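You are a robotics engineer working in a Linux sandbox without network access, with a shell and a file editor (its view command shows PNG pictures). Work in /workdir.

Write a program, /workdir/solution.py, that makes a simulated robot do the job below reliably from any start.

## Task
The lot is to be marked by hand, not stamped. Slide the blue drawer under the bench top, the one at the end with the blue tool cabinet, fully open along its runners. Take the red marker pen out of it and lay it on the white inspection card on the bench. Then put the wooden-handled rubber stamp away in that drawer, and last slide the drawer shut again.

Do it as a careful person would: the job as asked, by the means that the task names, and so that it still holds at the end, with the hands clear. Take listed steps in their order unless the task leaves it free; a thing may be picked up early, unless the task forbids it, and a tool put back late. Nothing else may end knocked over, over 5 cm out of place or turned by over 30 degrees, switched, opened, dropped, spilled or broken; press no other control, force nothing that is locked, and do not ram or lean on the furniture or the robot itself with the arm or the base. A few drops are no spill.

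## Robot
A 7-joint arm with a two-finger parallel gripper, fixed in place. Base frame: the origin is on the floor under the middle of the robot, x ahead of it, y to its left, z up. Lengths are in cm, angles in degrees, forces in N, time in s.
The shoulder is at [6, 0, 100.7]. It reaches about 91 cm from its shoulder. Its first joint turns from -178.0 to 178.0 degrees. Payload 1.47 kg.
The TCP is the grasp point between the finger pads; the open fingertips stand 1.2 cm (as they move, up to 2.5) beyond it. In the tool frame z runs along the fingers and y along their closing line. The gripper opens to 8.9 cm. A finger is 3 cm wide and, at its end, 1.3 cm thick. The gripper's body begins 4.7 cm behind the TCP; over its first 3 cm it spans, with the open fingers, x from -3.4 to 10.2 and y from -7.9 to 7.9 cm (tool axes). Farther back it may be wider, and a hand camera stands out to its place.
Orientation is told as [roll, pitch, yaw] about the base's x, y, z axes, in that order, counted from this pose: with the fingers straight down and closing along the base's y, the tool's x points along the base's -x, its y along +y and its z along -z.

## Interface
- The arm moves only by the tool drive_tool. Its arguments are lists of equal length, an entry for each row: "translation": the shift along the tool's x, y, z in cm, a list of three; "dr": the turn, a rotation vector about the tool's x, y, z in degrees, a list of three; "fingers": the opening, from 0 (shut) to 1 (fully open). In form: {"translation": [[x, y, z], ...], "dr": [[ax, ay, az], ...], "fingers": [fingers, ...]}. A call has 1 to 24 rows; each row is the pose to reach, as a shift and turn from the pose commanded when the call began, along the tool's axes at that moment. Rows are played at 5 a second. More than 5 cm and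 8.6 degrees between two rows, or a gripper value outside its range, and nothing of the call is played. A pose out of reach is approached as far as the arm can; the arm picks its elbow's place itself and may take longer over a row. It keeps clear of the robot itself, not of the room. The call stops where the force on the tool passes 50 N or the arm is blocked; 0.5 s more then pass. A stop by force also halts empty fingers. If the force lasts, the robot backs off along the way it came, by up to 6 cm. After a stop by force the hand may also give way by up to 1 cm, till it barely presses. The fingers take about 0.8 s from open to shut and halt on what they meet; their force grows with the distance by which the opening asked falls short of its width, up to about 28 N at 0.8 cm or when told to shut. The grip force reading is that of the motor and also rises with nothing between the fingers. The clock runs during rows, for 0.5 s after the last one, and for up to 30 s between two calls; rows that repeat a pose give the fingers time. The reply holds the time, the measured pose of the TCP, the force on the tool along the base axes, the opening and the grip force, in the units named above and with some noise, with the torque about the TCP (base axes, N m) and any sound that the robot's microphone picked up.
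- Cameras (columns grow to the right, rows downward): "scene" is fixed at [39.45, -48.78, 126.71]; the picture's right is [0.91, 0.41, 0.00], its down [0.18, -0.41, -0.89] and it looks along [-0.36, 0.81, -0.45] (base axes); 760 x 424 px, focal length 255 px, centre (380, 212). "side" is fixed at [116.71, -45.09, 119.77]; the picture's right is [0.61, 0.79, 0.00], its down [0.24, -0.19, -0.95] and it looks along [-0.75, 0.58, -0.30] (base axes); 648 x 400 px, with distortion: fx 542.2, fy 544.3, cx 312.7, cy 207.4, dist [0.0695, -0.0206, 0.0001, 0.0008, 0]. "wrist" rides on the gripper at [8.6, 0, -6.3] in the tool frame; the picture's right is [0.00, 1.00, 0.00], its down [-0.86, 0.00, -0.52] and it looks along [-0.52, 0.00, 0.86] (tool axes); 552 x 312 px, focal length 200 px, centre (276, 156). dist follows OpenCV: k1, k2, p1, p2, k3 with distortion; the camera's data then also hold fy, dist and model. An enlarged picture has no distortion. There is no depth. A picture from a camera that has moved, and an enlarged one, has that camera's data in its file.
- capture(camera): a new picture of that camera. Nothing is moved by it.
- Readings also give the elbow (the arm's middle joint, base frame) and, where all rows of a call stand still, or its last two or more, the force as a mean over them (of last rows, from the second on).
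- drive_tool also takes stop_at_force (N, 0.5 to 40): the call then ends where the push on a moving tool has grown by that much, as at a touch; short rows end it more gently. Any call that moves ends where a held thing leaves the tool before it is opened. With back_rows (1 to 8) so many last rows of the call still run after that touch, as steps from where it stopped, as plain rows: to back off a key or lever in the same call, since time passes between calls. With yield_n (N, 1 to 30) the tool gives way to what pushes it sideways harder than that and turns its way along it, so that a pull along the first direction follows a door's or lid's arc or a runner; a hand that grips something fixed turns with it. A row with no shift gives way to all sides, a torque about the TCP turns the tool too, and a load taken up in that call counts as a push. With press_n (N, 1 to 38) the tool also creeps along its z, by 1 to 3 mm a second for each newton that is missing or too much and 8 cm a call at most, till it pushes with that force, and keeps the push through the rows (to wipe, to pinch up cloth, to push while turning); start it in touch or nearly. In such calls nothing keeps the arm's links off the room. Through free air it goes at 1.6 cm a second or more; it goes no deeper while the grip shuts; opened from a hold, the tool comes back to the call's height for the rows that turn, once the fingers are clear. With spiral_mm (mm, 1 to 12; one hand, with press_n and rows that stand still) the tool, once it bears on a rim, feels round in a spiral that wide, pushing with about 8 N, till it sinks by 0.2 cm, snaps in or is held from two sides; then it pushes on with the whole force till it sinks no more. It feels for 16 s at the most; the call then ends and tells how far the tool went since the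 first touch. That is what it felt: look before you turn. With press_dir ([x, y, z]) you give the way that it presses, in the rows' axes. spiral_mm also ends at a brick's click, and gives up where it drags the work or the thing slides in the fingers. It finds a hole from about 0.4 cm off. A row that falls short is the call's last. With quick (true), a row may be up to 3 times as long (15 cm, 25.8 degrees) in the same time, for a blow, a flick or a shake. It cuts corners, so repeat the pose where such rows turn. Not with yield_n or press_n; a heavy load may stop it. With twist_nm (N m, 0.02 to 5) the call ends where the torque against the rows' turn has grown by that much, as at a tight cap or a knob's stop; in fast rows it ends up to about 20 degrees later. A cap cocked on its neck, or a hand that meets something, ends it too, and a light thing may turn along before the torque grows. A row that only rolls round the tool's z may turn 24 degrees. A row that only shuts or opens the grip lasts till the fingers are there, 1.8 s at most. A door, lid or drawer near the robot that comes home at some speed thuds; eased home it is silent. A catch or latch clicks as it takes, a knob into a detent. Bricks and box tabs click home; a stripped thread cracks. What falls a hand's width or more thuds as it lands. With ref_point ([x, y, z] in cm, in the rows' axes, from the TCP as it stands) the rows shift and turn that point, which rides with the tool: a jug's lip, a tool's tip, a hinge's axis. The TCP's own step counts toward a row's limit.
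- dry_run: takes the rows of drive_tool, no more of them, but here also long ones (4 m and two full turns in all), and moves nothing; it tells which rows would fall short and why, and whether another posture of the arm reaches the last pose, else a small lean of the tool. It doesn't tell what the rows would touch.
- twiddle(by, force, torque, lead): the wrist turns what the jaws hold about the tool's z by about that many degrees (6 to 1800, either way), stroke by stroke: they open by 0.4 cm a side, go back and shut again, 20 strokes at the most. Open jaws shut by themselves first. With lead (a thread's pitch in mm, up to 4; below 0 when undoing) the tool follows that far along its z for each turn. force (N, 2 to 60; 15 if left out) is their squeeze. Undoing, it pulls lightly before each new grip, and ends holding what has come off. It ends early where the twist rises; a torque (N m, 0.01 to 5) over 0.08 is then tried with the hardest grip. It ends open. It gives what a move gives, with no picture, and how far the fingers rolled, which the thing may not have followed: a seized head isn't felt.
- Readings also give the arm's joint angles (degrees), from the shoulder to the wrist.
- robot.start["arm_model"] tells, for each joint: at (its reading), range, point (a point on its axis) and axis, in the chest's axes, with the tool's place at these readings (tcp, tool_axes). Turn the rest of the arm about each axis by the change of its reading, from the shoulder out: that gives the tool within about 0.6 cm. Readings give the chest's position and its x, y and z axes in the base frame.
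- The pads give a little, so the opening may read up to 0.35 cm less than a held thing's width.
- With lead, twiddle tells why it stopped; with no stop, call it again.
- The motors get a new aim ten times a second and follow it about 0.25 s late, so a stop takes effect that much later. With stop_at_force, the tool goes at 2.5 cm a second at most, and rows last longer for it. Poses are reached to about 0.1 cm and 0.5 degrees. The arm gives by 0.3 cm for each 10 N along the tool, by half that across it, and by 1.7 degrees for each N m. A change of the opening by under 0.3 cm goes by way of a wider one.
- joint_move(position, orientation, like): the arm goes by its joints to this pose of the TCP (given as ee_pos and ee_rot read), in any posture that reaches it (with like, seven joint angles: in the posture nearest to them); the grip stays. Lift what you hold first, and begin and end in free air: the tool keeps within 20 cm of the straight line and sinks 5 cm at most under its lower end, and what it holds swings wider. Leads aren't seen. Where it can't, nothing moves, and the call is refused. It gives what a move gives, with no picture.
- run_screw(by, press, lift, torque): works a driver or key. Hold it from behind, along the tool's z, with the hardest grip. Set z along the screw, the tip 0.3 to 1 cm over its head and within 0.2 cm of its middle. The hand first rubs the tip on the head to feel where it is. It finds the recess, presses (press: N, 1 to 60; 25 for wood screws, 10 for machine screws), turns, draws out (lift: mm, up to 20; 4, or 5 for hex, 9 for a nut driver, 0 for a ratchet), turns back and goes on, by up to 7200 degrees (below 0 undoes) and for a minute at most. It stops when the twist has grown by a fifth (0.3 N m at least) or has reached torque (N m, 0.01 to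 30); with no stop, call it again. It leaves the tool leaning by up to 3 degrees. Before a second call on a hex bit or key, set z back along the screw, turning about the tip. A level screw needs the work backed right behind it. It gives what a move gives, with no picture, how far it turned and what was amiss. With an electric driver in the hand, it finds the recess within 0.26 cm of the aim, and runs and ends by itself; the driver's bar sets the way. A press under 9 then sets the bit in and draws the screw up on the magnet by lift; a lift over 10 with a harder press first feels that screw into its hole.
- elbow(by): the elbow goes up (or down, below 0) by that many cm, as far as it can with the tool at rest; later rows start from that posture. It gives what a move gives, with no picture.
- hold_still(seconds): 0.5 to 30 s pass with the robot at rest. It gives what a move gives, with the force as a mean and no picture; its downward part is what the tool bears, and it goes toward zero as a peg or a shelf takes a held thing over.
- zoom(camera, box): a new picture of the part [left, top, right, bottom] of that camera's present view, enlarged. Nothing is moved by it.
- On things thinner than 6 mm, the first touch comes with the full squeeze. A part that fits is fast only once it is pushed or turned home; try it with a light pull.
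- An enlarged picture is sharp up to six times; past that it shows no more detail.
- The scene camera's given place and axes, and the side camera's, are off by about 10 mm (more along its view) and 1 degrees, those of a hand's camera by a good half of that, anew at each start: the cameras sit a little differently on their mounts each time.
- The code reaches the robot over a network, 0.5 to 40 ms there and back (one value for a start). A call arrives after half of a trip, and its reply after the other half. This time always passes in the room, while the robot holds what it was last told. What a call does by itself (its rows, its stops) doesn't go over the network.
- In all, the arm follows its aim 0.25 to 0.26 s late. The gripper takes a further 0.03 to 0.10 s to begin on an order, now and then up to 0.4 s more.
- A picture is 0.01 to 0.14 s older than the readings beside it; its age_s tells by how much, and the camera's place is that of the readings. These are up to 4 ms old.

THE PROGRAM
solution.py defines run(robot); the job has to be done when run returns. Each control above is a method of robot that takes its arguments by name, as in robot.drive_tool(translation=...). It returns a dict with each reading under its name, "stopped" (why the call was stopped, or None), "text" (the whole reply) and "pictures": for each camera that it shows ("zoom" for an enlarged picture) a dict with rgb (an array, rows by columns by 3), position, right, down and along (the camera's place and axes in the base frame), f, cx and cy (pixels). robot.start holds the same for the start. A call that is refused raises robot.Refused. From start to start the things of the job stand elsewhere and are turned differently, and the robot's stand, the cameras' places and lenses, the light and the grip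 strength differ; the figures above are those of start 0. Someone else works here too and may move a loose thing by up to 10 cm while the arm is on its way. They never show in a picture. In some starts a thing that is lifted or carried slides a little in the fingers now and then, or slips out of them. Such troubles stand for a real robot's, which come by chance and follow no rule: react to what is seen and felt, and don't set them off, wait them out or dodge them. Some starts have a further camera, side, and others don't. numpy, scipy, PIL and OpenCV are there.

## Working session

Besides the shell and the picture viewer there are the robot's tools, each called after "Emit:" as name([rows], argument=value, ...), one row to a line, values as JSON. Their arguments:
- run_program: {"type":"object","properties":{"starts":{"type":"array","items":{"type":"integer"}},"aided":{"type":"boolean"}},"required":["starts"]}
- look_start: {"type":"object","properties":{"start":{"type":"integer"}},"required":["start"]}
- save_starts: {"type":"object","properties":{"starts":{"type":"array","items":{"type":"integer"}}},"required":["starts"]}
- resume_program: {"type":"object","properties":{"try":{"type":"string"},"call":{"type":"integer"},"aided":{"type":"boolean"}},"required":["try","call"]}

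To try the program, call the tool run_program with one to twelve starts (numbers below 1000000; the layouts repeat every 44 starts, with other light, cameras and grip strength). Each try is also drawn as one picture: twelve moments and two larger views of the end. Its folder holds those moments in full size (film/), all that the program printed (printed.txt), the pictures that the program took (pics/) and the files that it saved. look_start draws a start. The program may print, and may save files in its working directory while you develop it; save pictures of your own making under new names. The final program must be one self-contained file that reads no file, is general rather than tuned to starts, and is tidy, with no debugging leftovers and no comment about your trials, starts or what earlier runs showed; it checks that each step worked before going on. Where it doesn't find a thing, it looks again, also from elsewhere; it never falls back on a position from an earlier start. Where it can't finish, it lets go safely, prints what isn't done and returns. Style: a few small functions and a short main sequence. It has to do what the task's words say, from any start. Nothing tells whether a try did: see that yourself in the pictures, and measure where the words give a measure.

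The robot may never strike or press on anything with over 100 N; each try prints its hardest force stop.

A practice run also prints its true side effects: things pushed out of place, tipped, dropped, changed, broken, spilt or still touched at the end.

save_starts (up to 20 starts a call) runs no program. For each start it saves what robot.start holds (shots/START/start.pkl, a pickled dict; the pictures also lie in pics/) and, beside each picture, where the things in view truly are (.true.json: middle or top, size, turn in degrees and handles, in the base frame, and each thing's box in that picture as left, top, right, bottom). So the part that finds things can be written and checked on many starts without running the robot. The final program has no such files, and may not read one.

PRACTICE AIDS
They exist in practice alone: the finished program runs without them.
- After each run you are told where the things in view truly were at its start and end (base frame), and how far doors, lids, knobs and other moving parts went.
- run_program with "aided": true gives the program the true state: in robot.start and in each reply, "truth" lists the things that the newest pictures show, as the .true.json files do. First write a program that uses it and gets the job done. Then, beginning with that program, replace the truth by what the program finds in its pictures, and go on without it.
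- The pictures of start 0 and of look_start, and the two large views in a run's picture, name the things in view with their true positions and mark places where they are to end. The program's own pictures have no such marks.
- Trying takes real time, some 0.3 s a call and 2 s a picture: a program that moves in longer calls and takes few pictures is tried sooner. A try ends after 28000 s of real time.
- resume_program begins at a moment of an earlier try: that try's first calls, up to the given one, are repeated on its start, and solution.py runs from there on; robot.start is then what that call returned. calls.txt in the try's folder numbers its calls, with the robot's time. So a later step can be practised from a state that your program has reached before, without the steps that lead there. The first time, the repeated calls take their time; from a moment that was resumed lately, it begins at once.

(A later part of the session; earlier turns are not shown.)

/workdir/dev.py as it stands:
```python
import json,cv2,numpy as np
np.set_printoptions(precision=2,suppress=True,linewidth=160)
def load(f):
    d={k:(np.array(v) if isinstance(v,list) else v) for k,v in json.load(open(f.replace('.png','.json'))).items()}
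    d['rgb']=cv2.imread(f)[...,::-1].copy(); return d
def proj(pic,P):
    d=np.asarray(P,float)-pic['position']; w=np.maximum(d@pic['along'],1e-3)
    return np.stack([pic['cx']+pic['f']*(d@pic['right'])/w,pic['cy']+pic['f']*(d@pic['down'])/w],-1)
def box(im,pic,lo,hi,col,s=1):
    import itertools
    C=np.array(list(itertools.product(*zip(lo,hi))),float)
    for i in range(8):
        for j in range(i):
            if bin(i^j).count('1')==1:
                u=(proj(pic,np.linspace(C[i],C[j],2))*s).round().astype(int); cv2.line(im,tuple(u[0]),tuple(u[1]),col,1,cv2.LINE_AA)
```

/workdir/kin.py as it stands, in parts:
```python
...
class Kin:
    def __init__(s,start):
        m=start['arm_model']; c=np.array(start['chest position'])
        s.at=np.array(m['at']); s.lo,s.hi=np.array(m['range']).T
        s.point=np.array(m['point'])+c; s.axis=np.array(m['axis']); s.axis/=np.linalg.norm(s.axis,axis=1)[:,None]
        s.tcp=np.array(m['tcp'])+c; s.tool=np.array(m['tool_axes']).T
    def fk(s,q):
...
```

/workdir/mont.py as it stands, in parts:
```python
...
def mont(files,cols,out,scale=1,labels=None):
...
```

View /workdir/v/a.png

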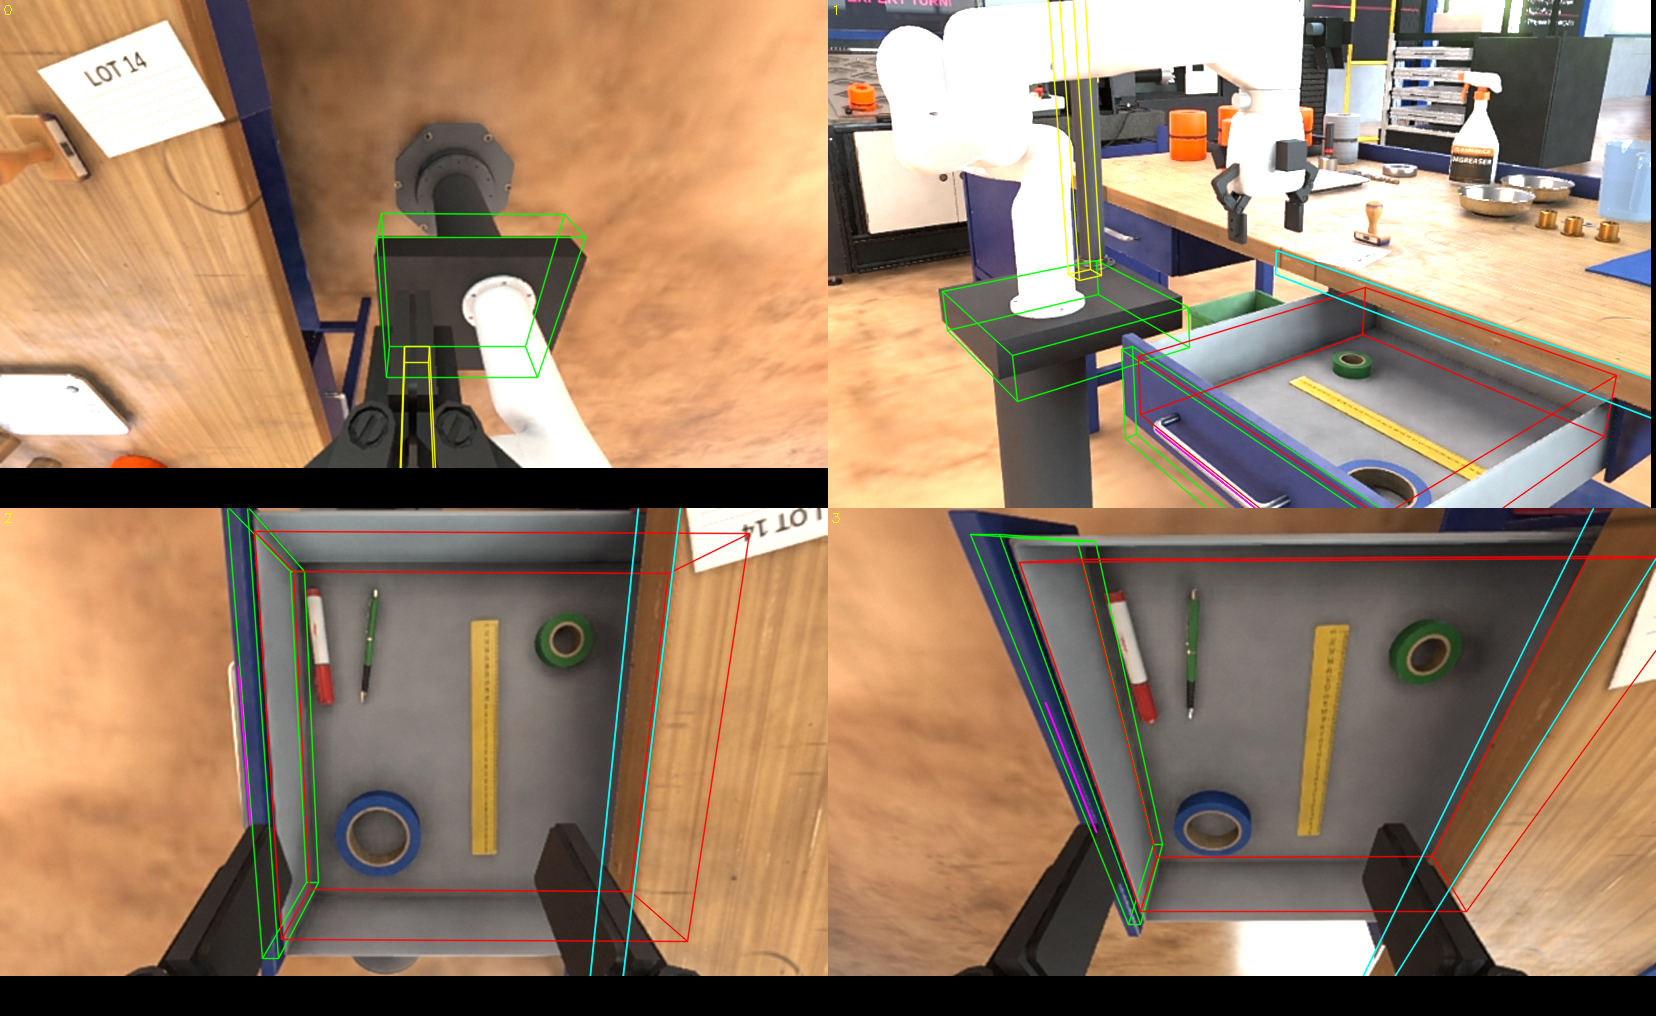

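```bash
cd /workdir
cat > p_arm.py <<'E'
import itertools

import cv2
import numpy as np
from scipy import ndimage, optimize
from scipy.spatial.transform import Rotation

# Lengths are in cm and angles in degrees. A pose is a 4x4 matrix in the base frame.
X, Y, UP = np.eye(3)
FINGERS_DOWN = np.diag([-1.0, 1.0, -1.0])
FULL_GAP = 8.85
SHOULDER = np.array([6.0, 0.0, 100.7])
OWN_STAND = [((-14, -11, 0), (17, 20, 74)), ((0, -6, 0), (12, 6, 108)), ((-12, 11, 0), (-5, 19, 160))]


class Trouble(Exception):
    """A step cannot be finished."""


# ---------------------------------------------------------------- geometry

def unit(v):
    return np.asarray(v, float) / np.linalg.norm(v, axis=-1, keepdims=True)


def heading(degrees):
    return np.array([np.cos(np.radians(degrees)), np.sin(np.radians(degrees)), 0.0])


def bearing(v):
    return np.degrees(np.arctan2(v[..., 1], v[..., 0]))


def turn(axis, degrees):
    return Rotation.from_rotvec(unit(axis) * degrees, degrees=True).as_matrix()


def pose(place, axes=np.eye(3)):
    result = np.eye(4)
    result[:3, :3], result[:3, 3] = axes, place
    return result


def shifted(poses, by):
    result = np.array(poses)
    result[..., :3, 3] += by
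    return result


def backed(poses, distance):
    """The poses drawn back along the fingers."""
    return shifted(poses, -distance * poses[..., :3, 2])


def apply(poses, points):
    return points @ np.swapaxes(poses[..., :3, :3], -1, -2) + poses[..., None, :3, 3]


def hand_axes(yaw, pitch=0, roll=0):
    """Fingers down with the camera's side toward yaw; pitch swings the fingers that way, roll sideways."""
    return turn(UP, yaw) @ turn(X, roll) @ turn(Y, -pitch) @ np.diag([1.0, -1.0, -1.0])


def between(start, end, share):
    """The poses that share of the way along straight moves from start to end."""
    spin = Rotation.from_matrix(np.swapaxes(start[..., :3, :3], -1, -2) @ end[..., :3, :3]).as_rotvec()
    result = start + share * (end - start)
    result[..., :3, :3] = start[..., :3, :3] @ Rotation.from_rotvec(share * spin).as_matrix()
    return result


def box_distance(points, boxes):
    """Distance of each point from the nearest box (low corner, high corner); negative inside."""
    nearest = np.inf
    for low, high in boxes:
        outside = np.maximum(np.subtract(low, points), points - high)
        nearest = np.minimum(nearest, np.linalg.norm(np.maximum(outside, 0), axis=-1) + np.minimum(outside.max(-1), 0))
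    return nearest


def box_edges(low, high, step):
    """Points along the edges of a box."""
    ticks = [np.linspace(a, b, int(np.ceil((b - a) / step)) + 1) for a, b in zip(low, high)]
    points = np.array(list(itertools.product(*ticks)))
    return points[((points == low) | (points == high)).sum(1) >= 2]


def finger_reach(gap):
    """How far the fingertips stand beyond the TCP at this opening."""
    return np.sqrt(5.47 ** 2 - (gap / 2 - 0.95) ** 2) - 3.0


def hand_outline(gap):
    """Points on the fingers, their links, the gripper's body, the camera and the wrist, in the tool frame."""
    tip, link = finger_reach(gap), min(7.9, gap / 2 + 4.0)
    parts = [((-1.5, gap / 2, tip - 4), (1.5, gap / 2 + 1.35, tip), 1.4), ((-1.2, 0, -8), (1.2, link, tip - 4.2), 2),
             ((-3.4, 0, -9), (3.4, 4.0, -4.7), 2.5), ((-3.4, 0, -15), (3.4, 5.6, -9), 3),
             ((7, 0, -8), (10.2, 1.6, -4.7), 4), ((-4, 0, -27), (4, 4, -15), 4)]
    half = np.concatenate([box_edges(*part) for part in parts])
    return np.concatenate([half, half[half[:, 1] > 0] * [1, -1, 1]])


# ---------------------------------------------------------------- the arm

class Kinematics:
    """Predicts the arm's postures for many candidate paths at once."""

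    def __init__(self, start):
        model, chest = start["arm_model"], np.array(start["chest position"])
        self.zero, (self.low, self.high) = np.array(model["at"]), np.transpose(model["range"])
        self.points, self.axes = model["point"] + chest, unit(model["axis"])
        self.tool = pose(model["tcp"] + chest, np.transpose(model["tool_axes"]))

    def forward(self, joints):
        """The tool's poses, and the places and axes of the joints."""
        link, places, axes = np.tile(np.eye(4), (len(joints), 1, 1)), [], []
        for point, axis, angles in zip(self.points, self.axes, np.radians(joints - self.zero).T):
            places.append(link[:, :3, :3] @ point + link[:, :3, 3])
            axes.append(link[:, :3, :3] @ axis)
            link[:, :3, :3] = link[:, :3, :3] @ Rotation.from_rotvec(angles[:, None] * axis).as_matrix()
            link[:, :3, 3] = places[-1] - link[:, :3, :3] @ point
        return link @ self.tool, np.stack(places, 1), np.stack(axes, 1)

    def inverse(self, joints, goals, rounds, freedom=np.ones(7)):
        """The nearest postures that reach the goals, and by how much they miss."""
        for _ in range(rounds):
            tools, places, axes = self.forward(joints)
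            spin = Rotation.from_matrix(goals[:, :3, :3] @ np.swapaxes(tools[:, :3, :3], 1, 2)).as_rotvec()
            error = np.c_[(goals - tools)[:, :3, 3] / 30, spin]
            effect = np.concatenate([np.cross(axes, tools[:, None, :3, 3] - places) / 30, axes], 2) * freedom[:, None]
            gain = np.linalg.solve(np.swapaxes(effect, 1, 2) @ effect + 1e-4 * np.eye(6), error[..., None])
            step = np.degrees(effect @ gain)[..., 0] * freedom
            joints = np.clip(joints + step / np.maximum(1, np.abs(step).max(1, keepdims=True) / 20), self.low, self.high)
        return joints, 30 * np.linalg.norm(error, axis=1)

    def elbow_up(self, goals, swivel=0):
        """Postures with the elbow high that reach the goals."""
        azimuth = bearing(goals[:, :3, 3] - 20 * goals[:, :3, 2] - SHOULDER)
        joints = np.tile([0.0, 15, swivel, 95, 0, 60, 0], (len(goals), 1))
        joints[:, 0] = azimuth - swivel / 2
        twist = np.swapaxes(self.forward(joints)[0], 1, 2)[:, :3, :3] @ goals[:, :3, :3]
        joints[:, 6] = np.degrees(np.arctan2(twist[:, 1, 0] - twist[:, 0, 1], twist[:, 0, 0] + twist[:, 1, 1]))
        return self.inverse(joints, goals, 25, np.array([1, 1, 0.15, 1, 1, 1, 1]))[0]

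    def strain(self, joints):
        """Grows near joint limits, full stretch, a low elbow and the robot's own stand; infinite beyond them."""
        tools, places, _ = self.forward(joints)
        spine = np.concatenate([apply(tools, np.array([[0, 0, 0], [6, 0, -6], [0, 0, -12], [0, 0, -25]])),
                                places[:, 4:5], places[:, 3:5].mean(1, keepdims=True)], 1)
        slack = np.c_[(np.minimum(joints - self.low, self.high - joints) - 3) / 25, (joints[:, 3] - 27) / 25,
                      (box_distance(spine, OWN_STAND) - 7) / 8, (places[:, 3, 2] - 97) / 15]
        return np.where(slack.min(1) > 0, (np.clip(1 - slack, 0, 1) ** 2).sum(1), np.inf)

    def follow(self, joints, paths):
        """The worst strain along each path of straight moves, begun in these postures."""
        worst = np.where(self.inverse(joints, paths[:, 0], 1)[1] < 0.5, self.strain(joints), np.inf)
        joints = joints.copy()
        for leg in range(paths.shape[1] - 1):
            start, end = paths[:, leg], paths[:, leg + 1]
            steps = int(np.abs((end - start)[:, :3] * [30, 30, 30, 1]).max() / 5) + 1
            for share in np.arange(1, steps + 1) / steps:
                alive = np.isfinite(worst)
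                if not alive.any():
                    return worst
                moved, miss = self.inverse(joints[alive], between(start[alive], end[alive], share), 4)
                smooth = (miss < 0.2) & (np.abs(moved - joints[alive]).max(1) < 50)
                worst[alive] = np.maximum(worst[alive], np.where(smooth, self.strain(moved), np.inf))
                joints[alive] = moved
        return worst

    def choose(self, paths, costs):
        """The index of the best path and the posture to begin it in, or None where none can be followed."""
        usable = np.flatnonzero(np.isfinite(costs))
        best = (np.inf, None)
        for swivel in (0, -45, 45) if len(usable) else ():
            joints = self.elbow_up(paths[usable, 0], swivel)
            totals = self.follow(joints, paths[usable]) + np.asarray(costs)[usable] + abs(swivel) / 150
            if totals.min() < best[0]:
                best = (totals.min(), (usable[totals.argmin()], joints[totals.argmin()]))
        self.last_cost = best[0]
        return best[1]
E
cat > t3.py <<'E'
exec(open('p_arm.py').read())
import pickle,json,glob,time
np.set_printoptions(precision=0,suppress=True,linewidth=160)
def truth(i):
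    th={}
    for f in glob.glob(f'shots/{i}/pics/*.true.json'):
        for t in json.load(open(f))['things']: th[t['name']]=t
    return th
def frame(th):
    d=th['right bench drawer']; inw=-unit(d['axis']); h=np.array(d['handles'][0])
    return pose(h*[1,1,0],np.c_[np.cross(inw,UP),inw,UP])
def solids(out):
    return [((-150,1.4,80.5),(42,80,85)),((-24,3-out,66),(24,4.8-out,80.5))]
if __name__=='__main__':
  for i in range(44):
    t0=time.time()
    k=Kinematics(pickle.load(open(f'shots/{i}/start.pkl','rb'))); th=truth(i); B=frame(th)
    C=list(itertools.product((0,180),(45,52,60,68,76),(-45,-30,-15,0,15,30,45),(-4,0,4)))
    G=np.array([backed(pose((o,0,74.5),turn(X,t)@hand_axes(y,s)),1.2) for y,t,s,o in C])
    clear=np.minimum(box_distance(apply(G,hand_outline(4)),solids(0)).min(1),box_distance(apply(G,hand_outline(1.2)),solids(0)).min(1))
    cost=np.where(clear>.4,np.array([(s/45)**2*.5+(o/4)**2*.2 for y,t,s,o in C])+np.clip(1.2-clear,0,9),np.inf)
    E=shifted(G,[0,-39,0])
    paths=B@np.stack([backed(G,8),G,E,backed(E,5)],1)
    r=k.choose(paths,cost)
    inv=np.linalg.inv(B)
    print(i,r and (C[r[0]],round(float(clear[r[0]]),1),r[1]),round(k.last_cost,2),'%.1fs'%(time.time()-t0),'stamp',apply(inv,np.array([th['rubber stamp']['centre']]))[0,:2],'card',apply(inv,np.array([th['inspection card']['centre']]))[0,:2],'sh',apply(inv,SHOULDER[None])[0,:2])
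E
python3 t3.py
```

```text
0 ((0, 76, 0, -4), 1.1, array([ -0.,  49.,   1., 103.,  83.,  77., -61.])) 0.53 0.3s stamp [-25.  17.] card [-21.   8.] sh [-56. -32.]
1 ((0, 76, 0, 0), 1.1, array([-29.,  60.,   1.,  82.,  93.,  68., -51.])) 0.27 0.3s stamp [-22.  21.] card [-17.   8.] sh [-58. -47.]
2 ((0, 76, 15, -4), 0.7, array([-37.,  55.,   1.,  92., 103.,  65., -61.])) 0.88 0.3s stamp [-28.  34.] card [-9. 17.] sh [-68. -37.]
3 ((0, 76, 0, -4), 1.1, array([ -0.,  49.,   1., 103.,  83.,  77., -62.])) 0.53 0.3s stamp [-16.  32.] card [-2. 34.] sh [-56. -32.]
4 ((0, 76, 0, 0), 1.1, array([-86.,  49.,   1., 103.,  87.,  75., -61.])) 0.22 0.3s stamp [-35.  32.] card [14. 15.] sh [-52. -36.]
5 ((0, 76, 15, 0), 0.7, array([-48.,  47.,   1., 108.,  96.,  72., -68.])) 0.73 0.3s stamp [-20.  17.] card [-8. 13.] sh [-58. -27.]
6 ((0, 76, 15, 0), 0.7, array([-48.,  47.,   1., 108.,  96.,  72., -68.])) 0.73 0.3s stamp [-9. 13.] card [-19.   7.] sh [-58. -27.]
7 ((0, 76, 0, 0), 1.1, array([ 17.,  51.,   1., 100.,  98.,  68., -60.])) 0.14 0.3s stamp [-24.  11.] card [ 9. 13.] sh [-51. -47.]
8 ((0, 76, 0, 0), 1.1, array([  6.,  48.,   1., 105.,  89.,  74., -62.])) 0.18 0.3s stamp [-8. 14.] card [10. 14.] sh [-51. -37.]
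9 ((180, 76, -15, -4), 0.7, array([  49.,   44.,   -1.,  114., -110.,   67.,   65.])) 1.25 0.3s stamp [-23.   9.] card [22. 14.] sh [ 23. -61.]
10 ((0, 76, 30, 0), 0.5, array([-85.,  50.,   1., 103., 118.,  62., -73.])) 1.07 0.3s stamp [-2. 26.] card [-14.  29.] sh [-67. -31.]
11 ((0, 76, 0, 0), 1.1, array([-86.,  49.,   1., 103.,  87.,  75., -61.])) 0.22 0.3s stamp [-20.  16.] card [ 8. 18.] sh [-52. -36.]
12 ((0, 76, 0, 0), 1.1, array([ 55.,  51.,   1.,  99.,  92.,  72., -59.])) 0.17 0.3s stamp [6. 7.] card [-9. 14.] sh [-53. -41.]
13 ((0, 76, 0, 0), 1.1, array([  6.,  48.,   1., 105.,  89.,  74., -62.])) 0.18 0.3s stamp [-34.  27.] card [16. 14.] sh [-51. -37.]
14 ((0, 76, 15, 0), 0.7, array([-89.,  46.,   1., 110., 100.,  70., -70.])) 0.6 0.3s stamp [-34.  35.] card [-3. 34.] sh [-57. -31.]
15 ((0, 76, 0, 0), 1.1, array([-45.,  50.,   1., 101.,  84.,  77., -61.])) 0.34 0.3s stamp [ 3. 24.] card [-12.   7.] sh [-53. -32.]
16 ((0, 76, 0, 0), 1.1, array([-38.,  45.,   1., 112.,  91.,  73., -66.])) 0.14 0.3s stamp [-38.  10.] card [24. 11.] sh [-48. -37.]
17 ((180, 76, 0, 0), 1.1, array([  13.,   49.,   -1.,  104., -113.,   62.,   64.])) 0.14 0.3s stamp [-13.   6.] card [18. 14.] sh [ 44. -57.]
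18 ((0, 76, 0, -4), 1.1, array([-34.,  60.,   1.,  82.,  89.,  71., -51.])) 0.54 0.3s stamp [-14.  23.] card [-18.   8.] sh [-63. -42.]
19 ((0, 76, 15, 0), 0.7, array([-84.,  52.,   1.,  97., 102.,  66., -63.])) 0.65 0.3s stamp [-38.  18.] card [-2. 19.] sh [-62. -36.]
20 ((0, 76, 0, -4), 1.1, array([-39.,  52.,   1.,  98.,  88.,  74., -59.])) 0.43 0.3s stamp [ 5. 26.] card [8. 8.] sh [-58. -37.]
21 ((0, 76, 0, 0), 1.1, array([ 11.,  49.,   1., 103.,  94.,  71., -61.])) 0.15 0.3s stamp [-14.   8.] card [-13.  33.] sh [-51. -42.]
22 ((0, 76, 0, 0), 1.1, array([-38.,  45.,   1., 112.,  91.,  73., -66.])) 0.14 0.3s stamp [-27.   4.] card [11. 17.] sh [-48. -37.]
23 ((0, 76, 0, 0), 1.1, array([ 10.,  56.,   1.,  90.,  91.,  71., -55.])) 0.23 0.3s stamp [-14.  13.] card [-2.  7.] sh [-56. -42.]
24 ((0, 76, 0, 0), 1.1, array([-26.,  48.,   1., 106., 101.,  68., -64.])) 0.14 0.3s stamp [-18.  22.] card [20.  7.] sh [-48. -47.]
25 ((0, 76, 0, 0), 1.1, array([  6.,  48.,   1., 105.,  89.,  74., -62.])) 0.18 0.3s stamp [-29.   9.] card [-12.   7.] sh [-51. -37.]
26 ((0, 76, 15, 0), 0.7, array([-42.,  53.,   1.,  96.,  99.,  68., -63.])) 0.8 0.3s stamp [-32.  16.] card [-13.  30.] sh [-63. -32.]
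27 ((0, 76, 0, -4), 1.1, array([-39.,  52.,   1.,  98.,  88.,  74., -59.])) 0.43 0.3s stamp [-17.  41.] card [-3. 18.] sh [-58. -37.]
28 ((0, 76, 0, 0), 1.1, array([-81.,  57.,   1.,  88.,  89.,  72., -54.])) 0.29 0.3s stamp [-16.  24.] card [-13.   9.] sh [-57. -41.]
29 None inf 0.3s stamp [-11.  19.] card [18.  7.] sh [  8. -66.]
30 ((0, 76, 0, 0), 1.1, array([ 13.,  44.,   1., 114.,  97.,  71., -67.])) 0.14 0.4s stamp [-11.   7.] card [ 6. 18.] sh [-46. -42.]
31 ((0, 76, 0, 0), 1.1, array([-45.,  50.,   1., 101.,  84.,  77., -61.])) 0.34 0.3s stamp [-14.  40.] card [-2. 17.] sh [-53. -32.]
32 ((0, 76, 0, 0), 1.1, array([ 55.,  51.,   1.,  99.,  92.,  72., -59.])) 0.17 0.3s stamp [-34.  11.] card [6. 8.] sh [-53. -41.]
33 ((180, 76, 0, 0), 1.1, array([  65.,   44.,   -1.,  113., -108.,   67.,   68.])) 0.17 0.3s stamp [-16.  12.] card [21. 10.] sh [ 43. -51.]
34 ((0, 76, 0, 0), 1.1, array([  6.,  48.,   1., 105.,  89.,  74., -62.])) 0.18 0.3s stamp [-41.  22.] card [23.  6.] sh [-51. -37.]
35 ((0, 76, 0, 0), 1.1, array([-81.,  57.,   1.,  88.,  89.,  72., -54.])) 0.29 0.3s stamp [-3. 26.] card [6. 8.] sh [-57. -41.]
36 ((0, 76, 0, 0), 1.1, array([-38.,  45.,   1., 112.,  91.,  73., -66.])) 0.14 0.3s stamp [-37.  28.] card [-8. 33.] sh [-48. -37.]
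37 ((0, 76, 15, 0), 0.7, array([-89.,  46.,   1., 110., 100.,  70., -70.])) 0.6 0.3s stamp [-18.  35.] card [ 9. 15.] sh [-57. -31.]
38 ((0, 76, 0, 0), 1.1, array([-45.,  50.,   1., 101.,  84.,  77., -61.])) 0.34 0.3s stamp [-30.  16.] card [14. 11.] sh [-53. -32.]
39 ((0, 76, 30, 0), 0.5, array([ 11.,  57.,   2.,  89., 121.,  56., -69.])) 1.13 0.3s stamp [-28.  12.] card [1. 9.] sh [-71. -37.]
40 ((0, 76, 15, 0), 0.7, array([-89.,  46.,   1., 110., 100.,  70., -70.])) 0.6 0.3s stamp [-36.  27.] card [ 8. 12.] sh [-57. -31.]
41 ((0, 76, 0, 0), 1.1, array([-38.,  45.,   1., 112.,  91.,  73., -66.])) 0.14 0.3s stamp [-22.  26.] card [10. 17.] sh [-48. -37.]
42 ((0, 76, 0, 0), 1.1, array([-86.,  49.,   1., 103.,  87.,  75., -61.])) 0.22 0.3s stamp [-8.  9.] card [-9. 38.] sh [-52. -36.]
43 ((0, 76, 0, 0), 1.1, array([ 10.,  56.,   1.,  91.,  91.,  71., -55.])) 0.23 0.3s stamp [-17.   8.] card [-21.  23.] sh [-56. -42.]
```

```bash
cd /workdir; cat > p_move.py <<'E'


class Arm:
    """The robot with its latest readings and what is known of the room around it."""

    def __init__(self, robot):
        self.robot, self.reading = robot, robot.start
        self.model = Kinematics(robot.start)
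        self.opening = FULL_GAP
        self.bench = None

    @property
    def tool(self):
        spin = Rotation.from_euler("xyz", self.reading["ee_rot"], degrees=True).as_matrix()
        return pose(self.reading["ee_pos"], spin @ FINGERS_DOWN)

    @property
    def joints(self):
        return np.array(self.reading["joint angles"], float)

    @property
    def gap(self):
        return self.reading["finger_gap"]

    def clearance(self, tools, gap):
        """How far the hand stays from the furniture in these poses."""
        points = apply(tools, hand_outline(gap))
        return (self.bench.distance(points) if self.bench else points[..., 2] - 97).min(-1)

    def line(self, goal, step=3.0, **options):
        """Moves straight to the goal; tells whether it got there without a stop."""
        while True:
            rest = np.linalg.inv(self.tool) @ goal
            spin = Rotation.from_matrix(rest[:3, :3]).as_rotvec(degrees=True)
            rows = int(max(np.linalg.norm(rest[:3, 3]) / step, np.linalg.norm(spin) / 6)) + 1
            shares = np.arange(1, min(rows, 24) + 1)[:, None] / rows
            self.reading = self.robot.drive_tool(translation=(shares * rest[:3, 3]).tolist(), dr=(shares * spin).tolist(),
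                                                 fingers=[min(1.0, self.opening / FULL_GAP)] * len(shares), **options)
            if self.reading["stopped"] or rows <= 24:
                return not self.reading["stopped"]

    def fingers(self, opening, **options):
        self.opening = opening
        self.reading = self.robot.drive_tool(translation=[[0, 0, 0]] * 2, dr=[[0, 0, 0]] * 2,
                                             fingers=[min(1.0, opening / FULL_GAP)] * 2, **options)

    def raised(self, joints, height):
        """A posture like this one with the hand higher and nearer to the shoulder."""
        tool = self.model.forward(joints[None])[0]
        offset = (tool[0, :3, 3] - SHOULDER) * [1, 1, 0]
        pull = max(0, np.linalg.norm(offset) - 55) * 0.6 * unit(offset)
        return self.model.inverse(joints[None], shifted(tool, max(0, height - tool[0, 2, 3]) * UP - pull), 20)[0][0]

    def travel(self, joints):
        """Goes to a posture by the joints, over a higher way where the direct one is not clear."""
        routes = [[self.joints, joints]]
        for height in (100, 110, 120):
            leave, arrive = self.raised(self.joints, height), self.raised(joints, height)
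            routes += [[self.joints, *via, joints] for via in ([leave], [arrive], [leave, arrive])]
        margins = []
        for route in routes:
            way = np.concatenate([np.linspace(a, b, 20) for a, b in zip(route, route[1:])])
            free = self.clearance(self.model.forward(way)[0], self.opening)
            margins.append(min(free.min() - min(6, free[0] - 0.5, free[-1] - 0.5), 0) - np.isinf(self.model.strain(way)).mean())
        route = routes[np.argmax(margins)]
        for start, end in zip(route, route[1:]):
            for posture in np.linspace(start, end, int(np.abs((end - start)[:6]).max() / 45) + 2)[1:]:
                tool = self.model.forward(posture[None])[0][0]
                angles = Rotation.from_matrix(tool[:3, :3] @ FINGERS_DOWN).as_euler("xyz", degrees=True)
                self.reading = self.robot.joint_move(position=tool[:3, 3].tolist(), orientation=angles.tolist(),
                                                     like=posture.tolist())
                if self.reading["stopped"]:
                    raise Trouble("the arm was stopped on its way")

    def view(self, eye, target):
        """Brings the hand camera to the eye, or as near as it reaches, and aims it at the target."""
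        tools, costs = [], []
        for pull, spin in itertools.product((0, 0.1, 0.2, 0.35), range(0, 360, 20)):
            place = eye + pull * (SHOULDER - eye) * [1, 1, 0]
            along = unit(target - place)
            right = turn(along, spin) @ unit(np.cross(along, UP + 1e-3 * X))
            tools.append(pose(place, np.c_[right, np.cross(along, right), along]) @ np.linalg.inv(CAMERA))
            costs.append(8 * pull + 0.5 * right[2] ** 2)
        tools = np.array(tools)
        effort = Rotation.from_matrix(self.tool[:3, :3].T @ tools[:, :3, :3]).magnitude() / 10
        choice = self.model.choose(tools[:, None], np.where(self.clearance(tools, self.opening) > 3, costs + effort, np.inf))
        if choice:
            self.travel(choice[1])
        return bool(choice)


CAMERA = pose((8.6, 0, -6.3), turn(Y, -31.2) @ turn(UP, 90))
HANDLE_Z, BENCH_Z, FLOOR_Z = 74.5, 85.0, 69.4


class Bench:
    """The bench's frame (x to the right, y into it, from under the shut drawer's handle) and its solid parts."""

    def __init__(self, handle, inward):
        self.frame = pose(handle * [1, 1, 0], np.c_[np.cross(inward, UP), inward, UP])
        self.out = 0.0

    def point(self, x, y, z):
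        return self.frame[:3] @ [x, y, z, 1]

    def local(self, points):
        return (points - self.frame[:3, 3]) @ self.frame[:3, :3]

    def distance(self, points):
        front = 3 - self.out
        solids = [((-150, 1.4, 80.5), (42, 80, BENCH_Z)), ((-150, 50, 80), (42, 80, 110)), ((45, -5, 0), (130, 80, 100)),
                  ((-24, front, 65), (24, front + 1.8, 80.5)), ((-23, front, 65), (23, 50, FLOOR_Z)),
                  ((-24, front, 65), (-22.3, 50, 79.5)), ((22.3, front, 65), (24, 50, 79.5))]
        return box_distance(self.local(points), solids)


def handle_grasp(arm, goal):
    """A grasp on the handle that lasts as far toward the goal as possible: its pose, posture and reach."""
    bench = arm.bench
    options = list(itertools.product((0, 180), (35, 42, 50, 58, 66), range(-45, 46, 15), (-5, 0, 5)))
    grasps = bench.frame @ np.array([backed(pose((along, -bench.out, HANDLE_Z), turn(X, tilt) @ hand_axes(side, swing)), 1.2)
                                     for side, tilt, swing, along in options])
    awkward = np.array([(swing / 60) ** 2 + (along / 12) ** 2 + (tilt - 58) ** 2 / 2000 for _, tilt, swing, along in options])
    begin, free = bench.out, arm.clearance(grasps, 3.6)
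    for share in (1, 0.75, 0.5, 0.25):
        bench.out = reach = begin + share * (goal - begin)
        ends = shifted(grasps, (begin - reach) * bench.frame[:3, 1])
        least = np.minimum(free, arm.clearance(ends, 3.6))
        bench.out = begin
        paths = np.stack([backed(grasps, 7), grasps, ends, backed(ends, 6)], 1)
        choice = arm.model.choose(paths, np.where(least > 0.1, awkward + np.maximum(0, 0.8 - least), np.inf))
        if choice:
            print('handle', options[choice[0]], share, least[choice[0]], arm.model.last_cost)
            return grasps[choice[0]], choice[1], reach
    raise Trouble("the drawer's handle is out of reach")
E
cat > t3.py <<'E'
exec(open('p_arm.py').read()+open('p_move.py').read())
import pickle,json,glob,time,types
np.set_printoptions(precision=1,suppress=True,linewidth=160)
def truth(i):
    th={}
    for f in glob.glob(f'shots/{i}/pics/*.true.json'):
        for t in json.load(open(f))['things']: th[t['name']]=t
    return th
def mkarm(i):
    a=Arm(types.SimpleNamespace(start=pickle.load(open(f'shots/{i}/start.pkl','rb')))); d=truth(i)['right bench drawer']
    a.bench=Bench(np.array(d['handles'][0]),-unit(d['axis'])); return a
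if __name__=='__main__':
  for i in (0,1,2,9,10,17,29,33,39):
    a=mkarm(i); print(i)
    for goal in (38.5,0):
        while abs(a.bench.out-goal)>.1:
            g,q,a.bench.out=handle_grasp(a,goal); print('   ',q,a.bench.out)
E
python3 t3.py
```

```text
0
handle (0, 66, 0, 0) 1 0.6192779321630368 0.332709251425089
    [  3.6  47.5   1.1  96.9  78.3  67.6 -51.2] 38.5
handle (0, 66, 0, 0) 1 0.6192779321630368 0.3417975634609677
    [-34.7  68.4   0.7  57.3  49.6 100.2 -46.8] 0.0
1
handle (0, 66, 0, 0) 1 0.6192779321630302 0.25652301422240664
    [-25.5  55.4   1.4  83.   86.9  58.2 -43.3] 38.5
handle (0, 66, 0, 0) 1 0.6192779321630315 0.26917515915553536
    [-65.1  55.3   0.8  81.9  59.3  84.4 -49.8] 0.0
2
handle (0, 66, 15, 0) 1 0.3020780976058344 0.7321603095587135
    [-33.9  56.1   1.6  82.2  93.7  53.2 -50.5] 38.5
handle (180, 66, -15, 0) 1 0.30207809760583704 0.7217374786057567
    [-71.8  66.5   1.   62.8  65.1  82.3 133.8] 0.0
9
handle (180, 66, -15, -5) 1 0.30207809760584325 1.0368231273828539
    [  45.3   39.8   -1.2  111.5 -104.2   55.3   53.3] 38.5
handle (180, 66, -15, -5) 1 0.30207809760582904 1.262265098628091
    [ 54.1  35.   44.2 137.2 -73.   94.1  75.5] 0.0
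10
handle (0, 66, 15, -5) 1 0.30207809760584325 0.8075356562863345
    [-85.1  46.    1.3 100.5  94.3  58.  -59.9] 38.5
handle (180, 66, -15, -5) 1 0.30207809760584325 0.7994887158968748
    [-124.8   63.     0.9   68.8   60.5   86.7  128.9] 0.0
17
handle (180, 66, 0, 0) 1 0.6192779321630306 0.21272206783696943
    [   9.1   44.3   -1.5  102.4 -107.6   49.2   55.5] 38.5
handle (0, 66, 0, 0) 1 0.619277932163032 0.2127220678369681
    [  57.2   33.2   -0.6  122.8  -69.3   72.5 -114.7] 0.0
29
handle (180, 66, -15, -5) 1 0.30207809760584325 3.6808630335782953
    [  26.3   34.9   -1.2  120.1 -126.9   49.2   62.4] 38.5
handle (180, 66, -15, -5) 1 0.30207809760582904 3.9831027813360906
    [ 87.3  11.9   0.2 165.7 -75.1  67.5  80.9] 0.0
33
handle (180, 66, 0, 0) 1 0.6192779321630297 0.31975105405923226
    [  60.4   38.7   -1.2  112.9 -105.    54.    60. ] 38.5
handle (0, 66, 0, -5) 1 0.6192779321630297 0.402713528269147
    [ 109.5   40.3   -0.6  109.6  -61.6   78.  -119.1] 0.0
39
handle (0, 66, 15, -5) 1 0.30207809760584325 0.8402194792725514
    [ 10.7  53.    1.6  87.6  95.2  53.7 -53.4] 38.5
handle (0, 66, 15, -5) 1 0.30207809760584325 0.8320051095035015
    [-28.1  63.6   1.   68.   64.7  82.2 -48.6] 0.0
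```

```bash
cd /workdir; cat > p_data.py <<'E'

import pickle
def run(robot):
    np.set_printoptions(precision=1,suppress=True,linewidth=160)
    arm=Arm(robot); D={'start':robot.start['pictures']['wrist']}; T={}
    def note(r):
        for t in r.get('truth',[]): T[t['name']]=t
        return r
    note(robot.start)
    def cap(tag):
        D[tag]=note(robot.capture(camera='wrist'))['pictures']['wrist']; return D[tag]
    def zoom(tag,pic,P,k):
        d=P-pic['position']; u=276+pic['f']*(d@pic['right'])/(d@pic['along']); v=156+pic['f']*(d@pic['down'])/(d@pic['along'])
        w,h=276/k,156/k; u=np.clip(u,w,552-w); v=np.clip(v,h,312-h)
        D[tag]=note(robot.zoom(camera='wrist',box=[u-w,v-h,u+w,v+h]))['pictures']['zoom']
    try:
        arm.fingers(0)
        az=bearing(arm.tool[:3,3]-SHOULDER)
        arm.view(SHOULDER+42*heading(az)+20*UP, SHOULDER+55*heading(az)-15*UP); cap('top')
        d=T['right bench drawer']; b=arm.bench=Bench(np.array(d['handles'][0]),-unit(d['axis']))
        r,inw=b.frame[:3,0],b.frame[:3,1]
        for s in (1,-1):
            eye=SHOULDER+s*36*r+6*UP
            if abs(bearing(s*r))<140 and arm.view(eye,eye+50*inw-32*UP): cap('front%d'%s)
        for tag,e in (('b0',(-28,0,122)),('b1',(8,0,122))):
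            if arm.view(b.point(*e),b.point(e[0],20,85)):
                p=cap(tag); zoom(tag+'z',p,np.array(T['rubber stamp']['centre']),5)
        for tag,e in (('h0',(0,-18,98)),('h1',(0,-26,80))):
            if arm.view(b.point(*e),b.point(0,0,74.5)): cap(tag)
        while b.out<37.5:
            g,q,reach=handle_grasp(arm,38.5)
            arm.fingers(3.6); arm.travel(q); print('q',q,arm.joints); cap('pre')
            print(arm.line(g,2,stop_at_force=6),arm.reading['ft_force'])
            arm.fingers(0,yield_n=3); p0=arm.tool[:3,3]; print('grip',arm.gap,arm.reading['ft_force'],arm.reading['wrist_torque'],b.local(p0))
            arm.line(shifted(arm.tool,-(reach-b.out-3)*inw),2,yield_n=5); print('pull',arm.reading['ft_force'],b.local(arm.tool[:3,3]),arm.reading['stopped'],arm.joints)
            arm.line(shifted(arm.tool,-4*inw),1,stop_at_force=10); print('end',arm.reading['ft_force'],b.local(arm.tool[:3,3]),arm.reading['stopped'])
            b.out+=(p0-arm.tool[:3,3])@inw
            arm.fingers(3.6); arm.line(backed(arm.tool,6))
        arm.fingers(0)
        if arm.view(b.point(-4,-20,108),b.point(0,-20,69.4)): cap('in')
        m=np.array(T['marker pen']['centre'])
        if arm.view(m+25*UP+8*inw,m): cap('mk')
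        for t in T.values():
            print('TRUE',t['name'],b.local(np.array(t.get('centre',t.get('top')))),(t.get('yaw',0)-bearing(r)+180)%360-180,t.get('now',''))
    finally:
        D['truth']=T; pickle.dump(D,open('data.pkl','wb'))
E
cat p_arm.py p_move.py p_data.py > solution.py
```

```text
(no output)
```

Emit:
run_program(starts=[1,9,29,12], aided=true)

```text
start 1: the program crashed; ended at 20 s after 13 calls; force stops 0; side effects: none; picture: runs/006_start1/film.png
truly, at the start (base frame, cm): right bench drawer middle [94.4, 6.8, 72.6], slid to 0.0 (shut 0.0, open 38.0); inspection card middle [73.9, 10.6, 85.1], turned 179.0 degrees; rubber stamp middle [79.5, 22.7, 88.9], turned 163.0 degrees
truly, at the end (base frame, cm): right bench drawer middle [94.4, 6.8, 72.6], slid to 0.0 (shut 0.0, open 38.0); inspection card middle [73.9, 10.6, 85.1], turned 179.0 degrees; rubber stamp middle [79.5, 22.7, 88.9], turned 163.0 degrees
truly, parts that move: right bench drawer slides from 0 (shut) to 380 (open) mm: 0 at the start, 0 to 0 on the way, 0 at the end
Traceback (most recent call last):
  File "solution.py", line 340, in run
    if abs(bearing(s*r))<140 and arm.view(eye,eye+50*inw-32*UP): cap('front%d'%s)
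                                 ~~~~~~~~^^^^^^^^^^^^^^^^^^^^^^
  File "solution.py", line 269, in view
    self.travel(choice[1])
    ~~~~~~~~~~~^^^^^^^^^^^
  File "solution.py", line 251, in travel
    self.reading = self.robot.joint_move(position=tool[:3, 3].tolist(), orientation=angles.tolist(),
                   ~~~~~~~~~~~~~~~~~~~~~^^^^^^^^^^^^^^^^^^^^^^^^^^^^^^^^^^^^^^^^^^^^^^^^^^^^^^^^^^^^
Refused: it found no way there; nothing moved

start 9: the program ran to its end; ended at 60 s after 43 calls; force stops 0; side effects: none; picture: runs/006_start9/film.png
truly, at the start (base frame, cm): right bench drawer middle [86.5, 23.0, 72.6], slid to 0.0 (shut 0.0, open 38.0); inspection card middle [80.1, 0.7, 85.1], turned -82.0 degrees; rubber stamp middle [76.0, 46.3, 88.9], turned -139.0 degrees
truly, at the end (base frame, cm): right bench drawer middle [48.5, 23.0, 72.6], slid to 38.0 (shut 0.0, open 38.0); marker pen middle [42.3, 33.3, 70.3], turned 82.0 degrees; inspection card middle [80.1, 0.7, 85.1], turned -82.0 degrees; rubber stamp middle [76.0, 46.3, 88.9], turned -139.0 degrees; bench drawer right top [55.0, 23.0, 69.4], turned -90.0 degrees; pen middle [51.9, 35.0, 69.9], turned -98.0 degrees; ruler middle [58.0, 23.0, 69.5], turned -88.0 degrees; masking tape middle [44.0, 11.0, 70.6], turned -90.0 degrees; insulating tape middle [67.0, 36.0, 70.3], turned -90.0 degrees
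truly, parts that move: right bench drawer slides from 0 (shut) to 380 (open) mm: 0 at the start, 0 to 380 on the way, 380 at the end
handle (180, 66, -15, -5) 1 0.30207809760584325 1.0368231273828539
q [  45.3   39.8   -1.2  111.5 -104.2   55.3   53.3] [  44.5   39.9   -0.3  111.3 -104.2   55.6   52.9]
True [-0.3, 0.4, 0.6]
grip 1.21 [0.0, 0.4, 0.3] [-0.12, -0.07, -0.05] [-5.2 -1.1 75. ]
pull [3.5, 2.6, -0.9] [ -5.1 -36.4  75. ] None [ 64.4  30.7  17.1 139.9 -82.   77.2  73.5]
end [1.1, 0.1, 0.3] [ -5.2 -39.1  75. ] stopped in row 5: the force on the tool changed by as much as was asked; the commanded pose now lies on the row's line, as far along as the tool got
TRUE right bench drawer [  0.  -18.1  72.6] 90.0 38.0
TRUE inspection card [22.3 13.5 85.1] 8.0 
TRUE rubber stamp [-23.3   9.4  88.9] -49.0 
TRUE marker pen [-10.3 -24.3  70.3] 172.0 
TRUE bench drawer right [  0.  -11.6  69.4] 0.0 
TRUE masking tape [ 12.  -22.6  70.6] 0.0 
TRUE ruler [ 0.  -8.6 69.5] 2.0 
TRUE pen [-12.  -14.7  69.9] -8.0 
TRUE insulating tape [-13.    0.4  70.3] 0.0

start 29: the program ran to its end; ended at 62 s after 45 calls; force stops 0; side effects: none; picture: runs/006_start29/film.png
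truly, at the start (base frame, cm): right bench drawer middle [91.5, 8.0, 72.6], slid to 0.0 (shut 0.0, open 38.0); inspection card middle [78.6, -10.5, 85.1], turned 11.0 degrees; rubber stamp middle [90.4, 18.8, 88.9], turned -98.0 degrees
truly, at the end (base frame, cm): right bench drawer middle [53.5, 8.0, 72.6], slid to 38.0 (shut 0.0, open 38.0); marker pen middle [42.9, 12.4, 70.3], turned 73.0 degrees; inspection card middle [78.6, -10.5, 85.1], turned 11.0 degrees; rubber stamp middle [90.4, 18.8, 88.9], turned -98.0 degrees; bench drawer right top [60.0, 8.0, 69.4], turned -90.0 degrees; masking tape middle [49.0, -4.0, 70.6], turned -90.0 degrees; pen middle [55.2, 20.0, 69.9], turned -98.0 degrees; ruler middle [63.0, 8.0, 69.5], turned -88.0 degrees; insulating tape middle [72.0, 21.0, 70.3], turned -90.0 degrees
truly, parts that move: right bench drawer slides from 0 (shut) to 380 (open) mm: 0 at the start, 0 to 380 on the way, 380 at the end
handle (180, 66, -15, -5) 1 0.30207809760584325 3.6808630335782953
q [  26.3   34.9   -1.2  120.1 -126.9   49.2   62.4] [  24.2   34.9    1.1  120.3 -127.    50.2   61.5]
True [0.0, -0.4, 0.9]
grip 1.19 [0.6, 0.4, 0.0] [0.14, -0.06, 0.18] [-5.3 -1.  74.9]
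pull [1.7, 2.8, 3.4] [ -5.3 -36.4  75. ] None [  42.3   22.3   17.7  161.4 -104.8   74.2   84.3]
end [1.4, 2.4, 0.6] [ -5.3 -39.   75. ] stopped in row 5: the force on the tool changed by as much as was asked; the commanded pose now lies on the row's line, as far along as the tool got
TRUE right bench drawer [  0.  -18.1  72.6] 90.0 38.0
TRUE inspection card [18.5  7.  85.1] 101.0 
TRUE rubber stamp [-10.8  18.8  88.9] -8.0 
TRUE marker pen [ -4.4 -28.7  70.3] 163.0 
TRUE bench drawer right [  0.  -11.6  69.4] 0.0 
TRUE masking tape [ 12.  -22.6  70.6] 0.0 
TRUE pen [-12.  -16.4  69.9] -8.0 
TRUE ruler [ 0.  -8.6 69.5] 2.0 
TRUE insulating tape [-13.    0.4  70.3] 0.0

start 12: the program ran to its end; ended at 65 s after 44 calls; force stops 0; side effects: none; picture: runs/006_start12/film.png
truly, at the start (base frame, cm): right bench drawer middle [0.4, 80.3, 72.6], slid to 0.0 (shut 0.0, open 38.0); inspection card middle [-2.2, 69.5, 85.1], turned 120.0 degrees; rubber stamp middle [13.0, 75.4, 88.9], turned -55.0 degrees
truly, at the end (base frame, cm): right bench drawer middle [27.2, 53.4, 72.6], slid to 38.0 (shut 0.0, open 38.0); marker pen middle [31.8, 45.9, 70.3], turned 50.0 degrees; inspection card middle [-2.2, 69.5, 85.1], turned 120.0 degrees; rubber stamp middle [13.0, 75.4, 88.9], turned -55.0 degrees; bench drawer right top [22.6, 58.0, 69.4], turned 45.0 degrees; pen middle [27.5, 50.1, 69.9], turned 37.0 degrees; ruler middle [20.5, 60.1, 69.5], turned 47.0 degrees; masking tape middle [38.9, 58.7, 70.6], turned 45.0 degrees; insulating tape middle [5.0, 57.3, 70.3], turned 45.0 degrees
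truly, parts that move: right bench drawer slides from 0 (shut) to 380 (open) mm: 0 at the start, 0 to 380 on the way, 380 at the end
handle (0, 66, 0, 0) 1 0.6192779321630306 0.21272206783696943
q [ 59.5  45.2   1.2 101.1  87.9  61.1 -52.6] [ 59.4  45.3   1.3 101.3  88.1  61.  -53. ]
True [-0.1, 0.1, -0.1]
grip 1.17 [0.4, 0.0, 0.0] [-0.02, -0.05, 0.12] [ 0. -1. 75.]
pull [-4.0, 1.1, 0.5] [  0.  -36.1  75. ] None [ 34.1  51.2  -8.2  95.5  67.1  83.9 -59.5]
end [-2.3, -2.5, 0.5] [  0. -39.  75.] stopped in row 4: the force on the tool changed by as much as was asked; the commanded pose now lies on the row's line, as far along as the tool got
TRUE right bench drawer [ -0.  -18.1  72.6] -45.0 38.0
TRUE inspection card [-9.4 14.1 85.1] 75.0 
TRUE rubber stamp [ 5.5  7.5 88.9] -100.0 
TRUE marker pen [ -2.1 -26.7  70.3] 5.0 
TRUE bench drawer right [ -0.  -11.6  69.4] 0.0 
TRUE pen [ -2.1 -20.6  69.9] -8.0 
TRUE ruler [-0.  -8.6 69.5] 2.0 
TRUE masking tape [ 12.  -22.6  70.6] 0.0 
TRUE insulating tape [-12.9   0.4  70.3] 0.0
```

```bash
cd /workdir; sed -i 's/abs(bearing(s\*r))<140/abs(bearing(s*r))<100/' p_data.py; sed -i "s/print('grip'.*//; s/; print('pull'.*//; s/; print('end'.*//; s/; print('q',q,arm.joints)//; s/print(arm.line(g,2,stop_at_force=6),arm.reading\['ft_force'\])/arm.line(g,2,stop_at_force=6)/; s/print('TRUE'/if 'pen' in t['name']: print('TRUE'/" p_data.py; sed -i 's/places\[:, 4:5\], places/places[:, 3:5], places/' p_arm.py; cat p_arm.py p_move.py p_data.py > solution.py; python3 -m py_compile solution.py; cat > t4.py <<'E'
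import pickle,sys; from mont import mont
D=pickle.load(open(sys.argv[1]+'/data.pkl','rb')); K=[k for k in D if k!='truth']
mont([D[k]['rgb'][...,::-1] for k in K],3,'v/a.png',1,K)
E
python3 t4.py runs/006_start9
```

```text
(no output)
```

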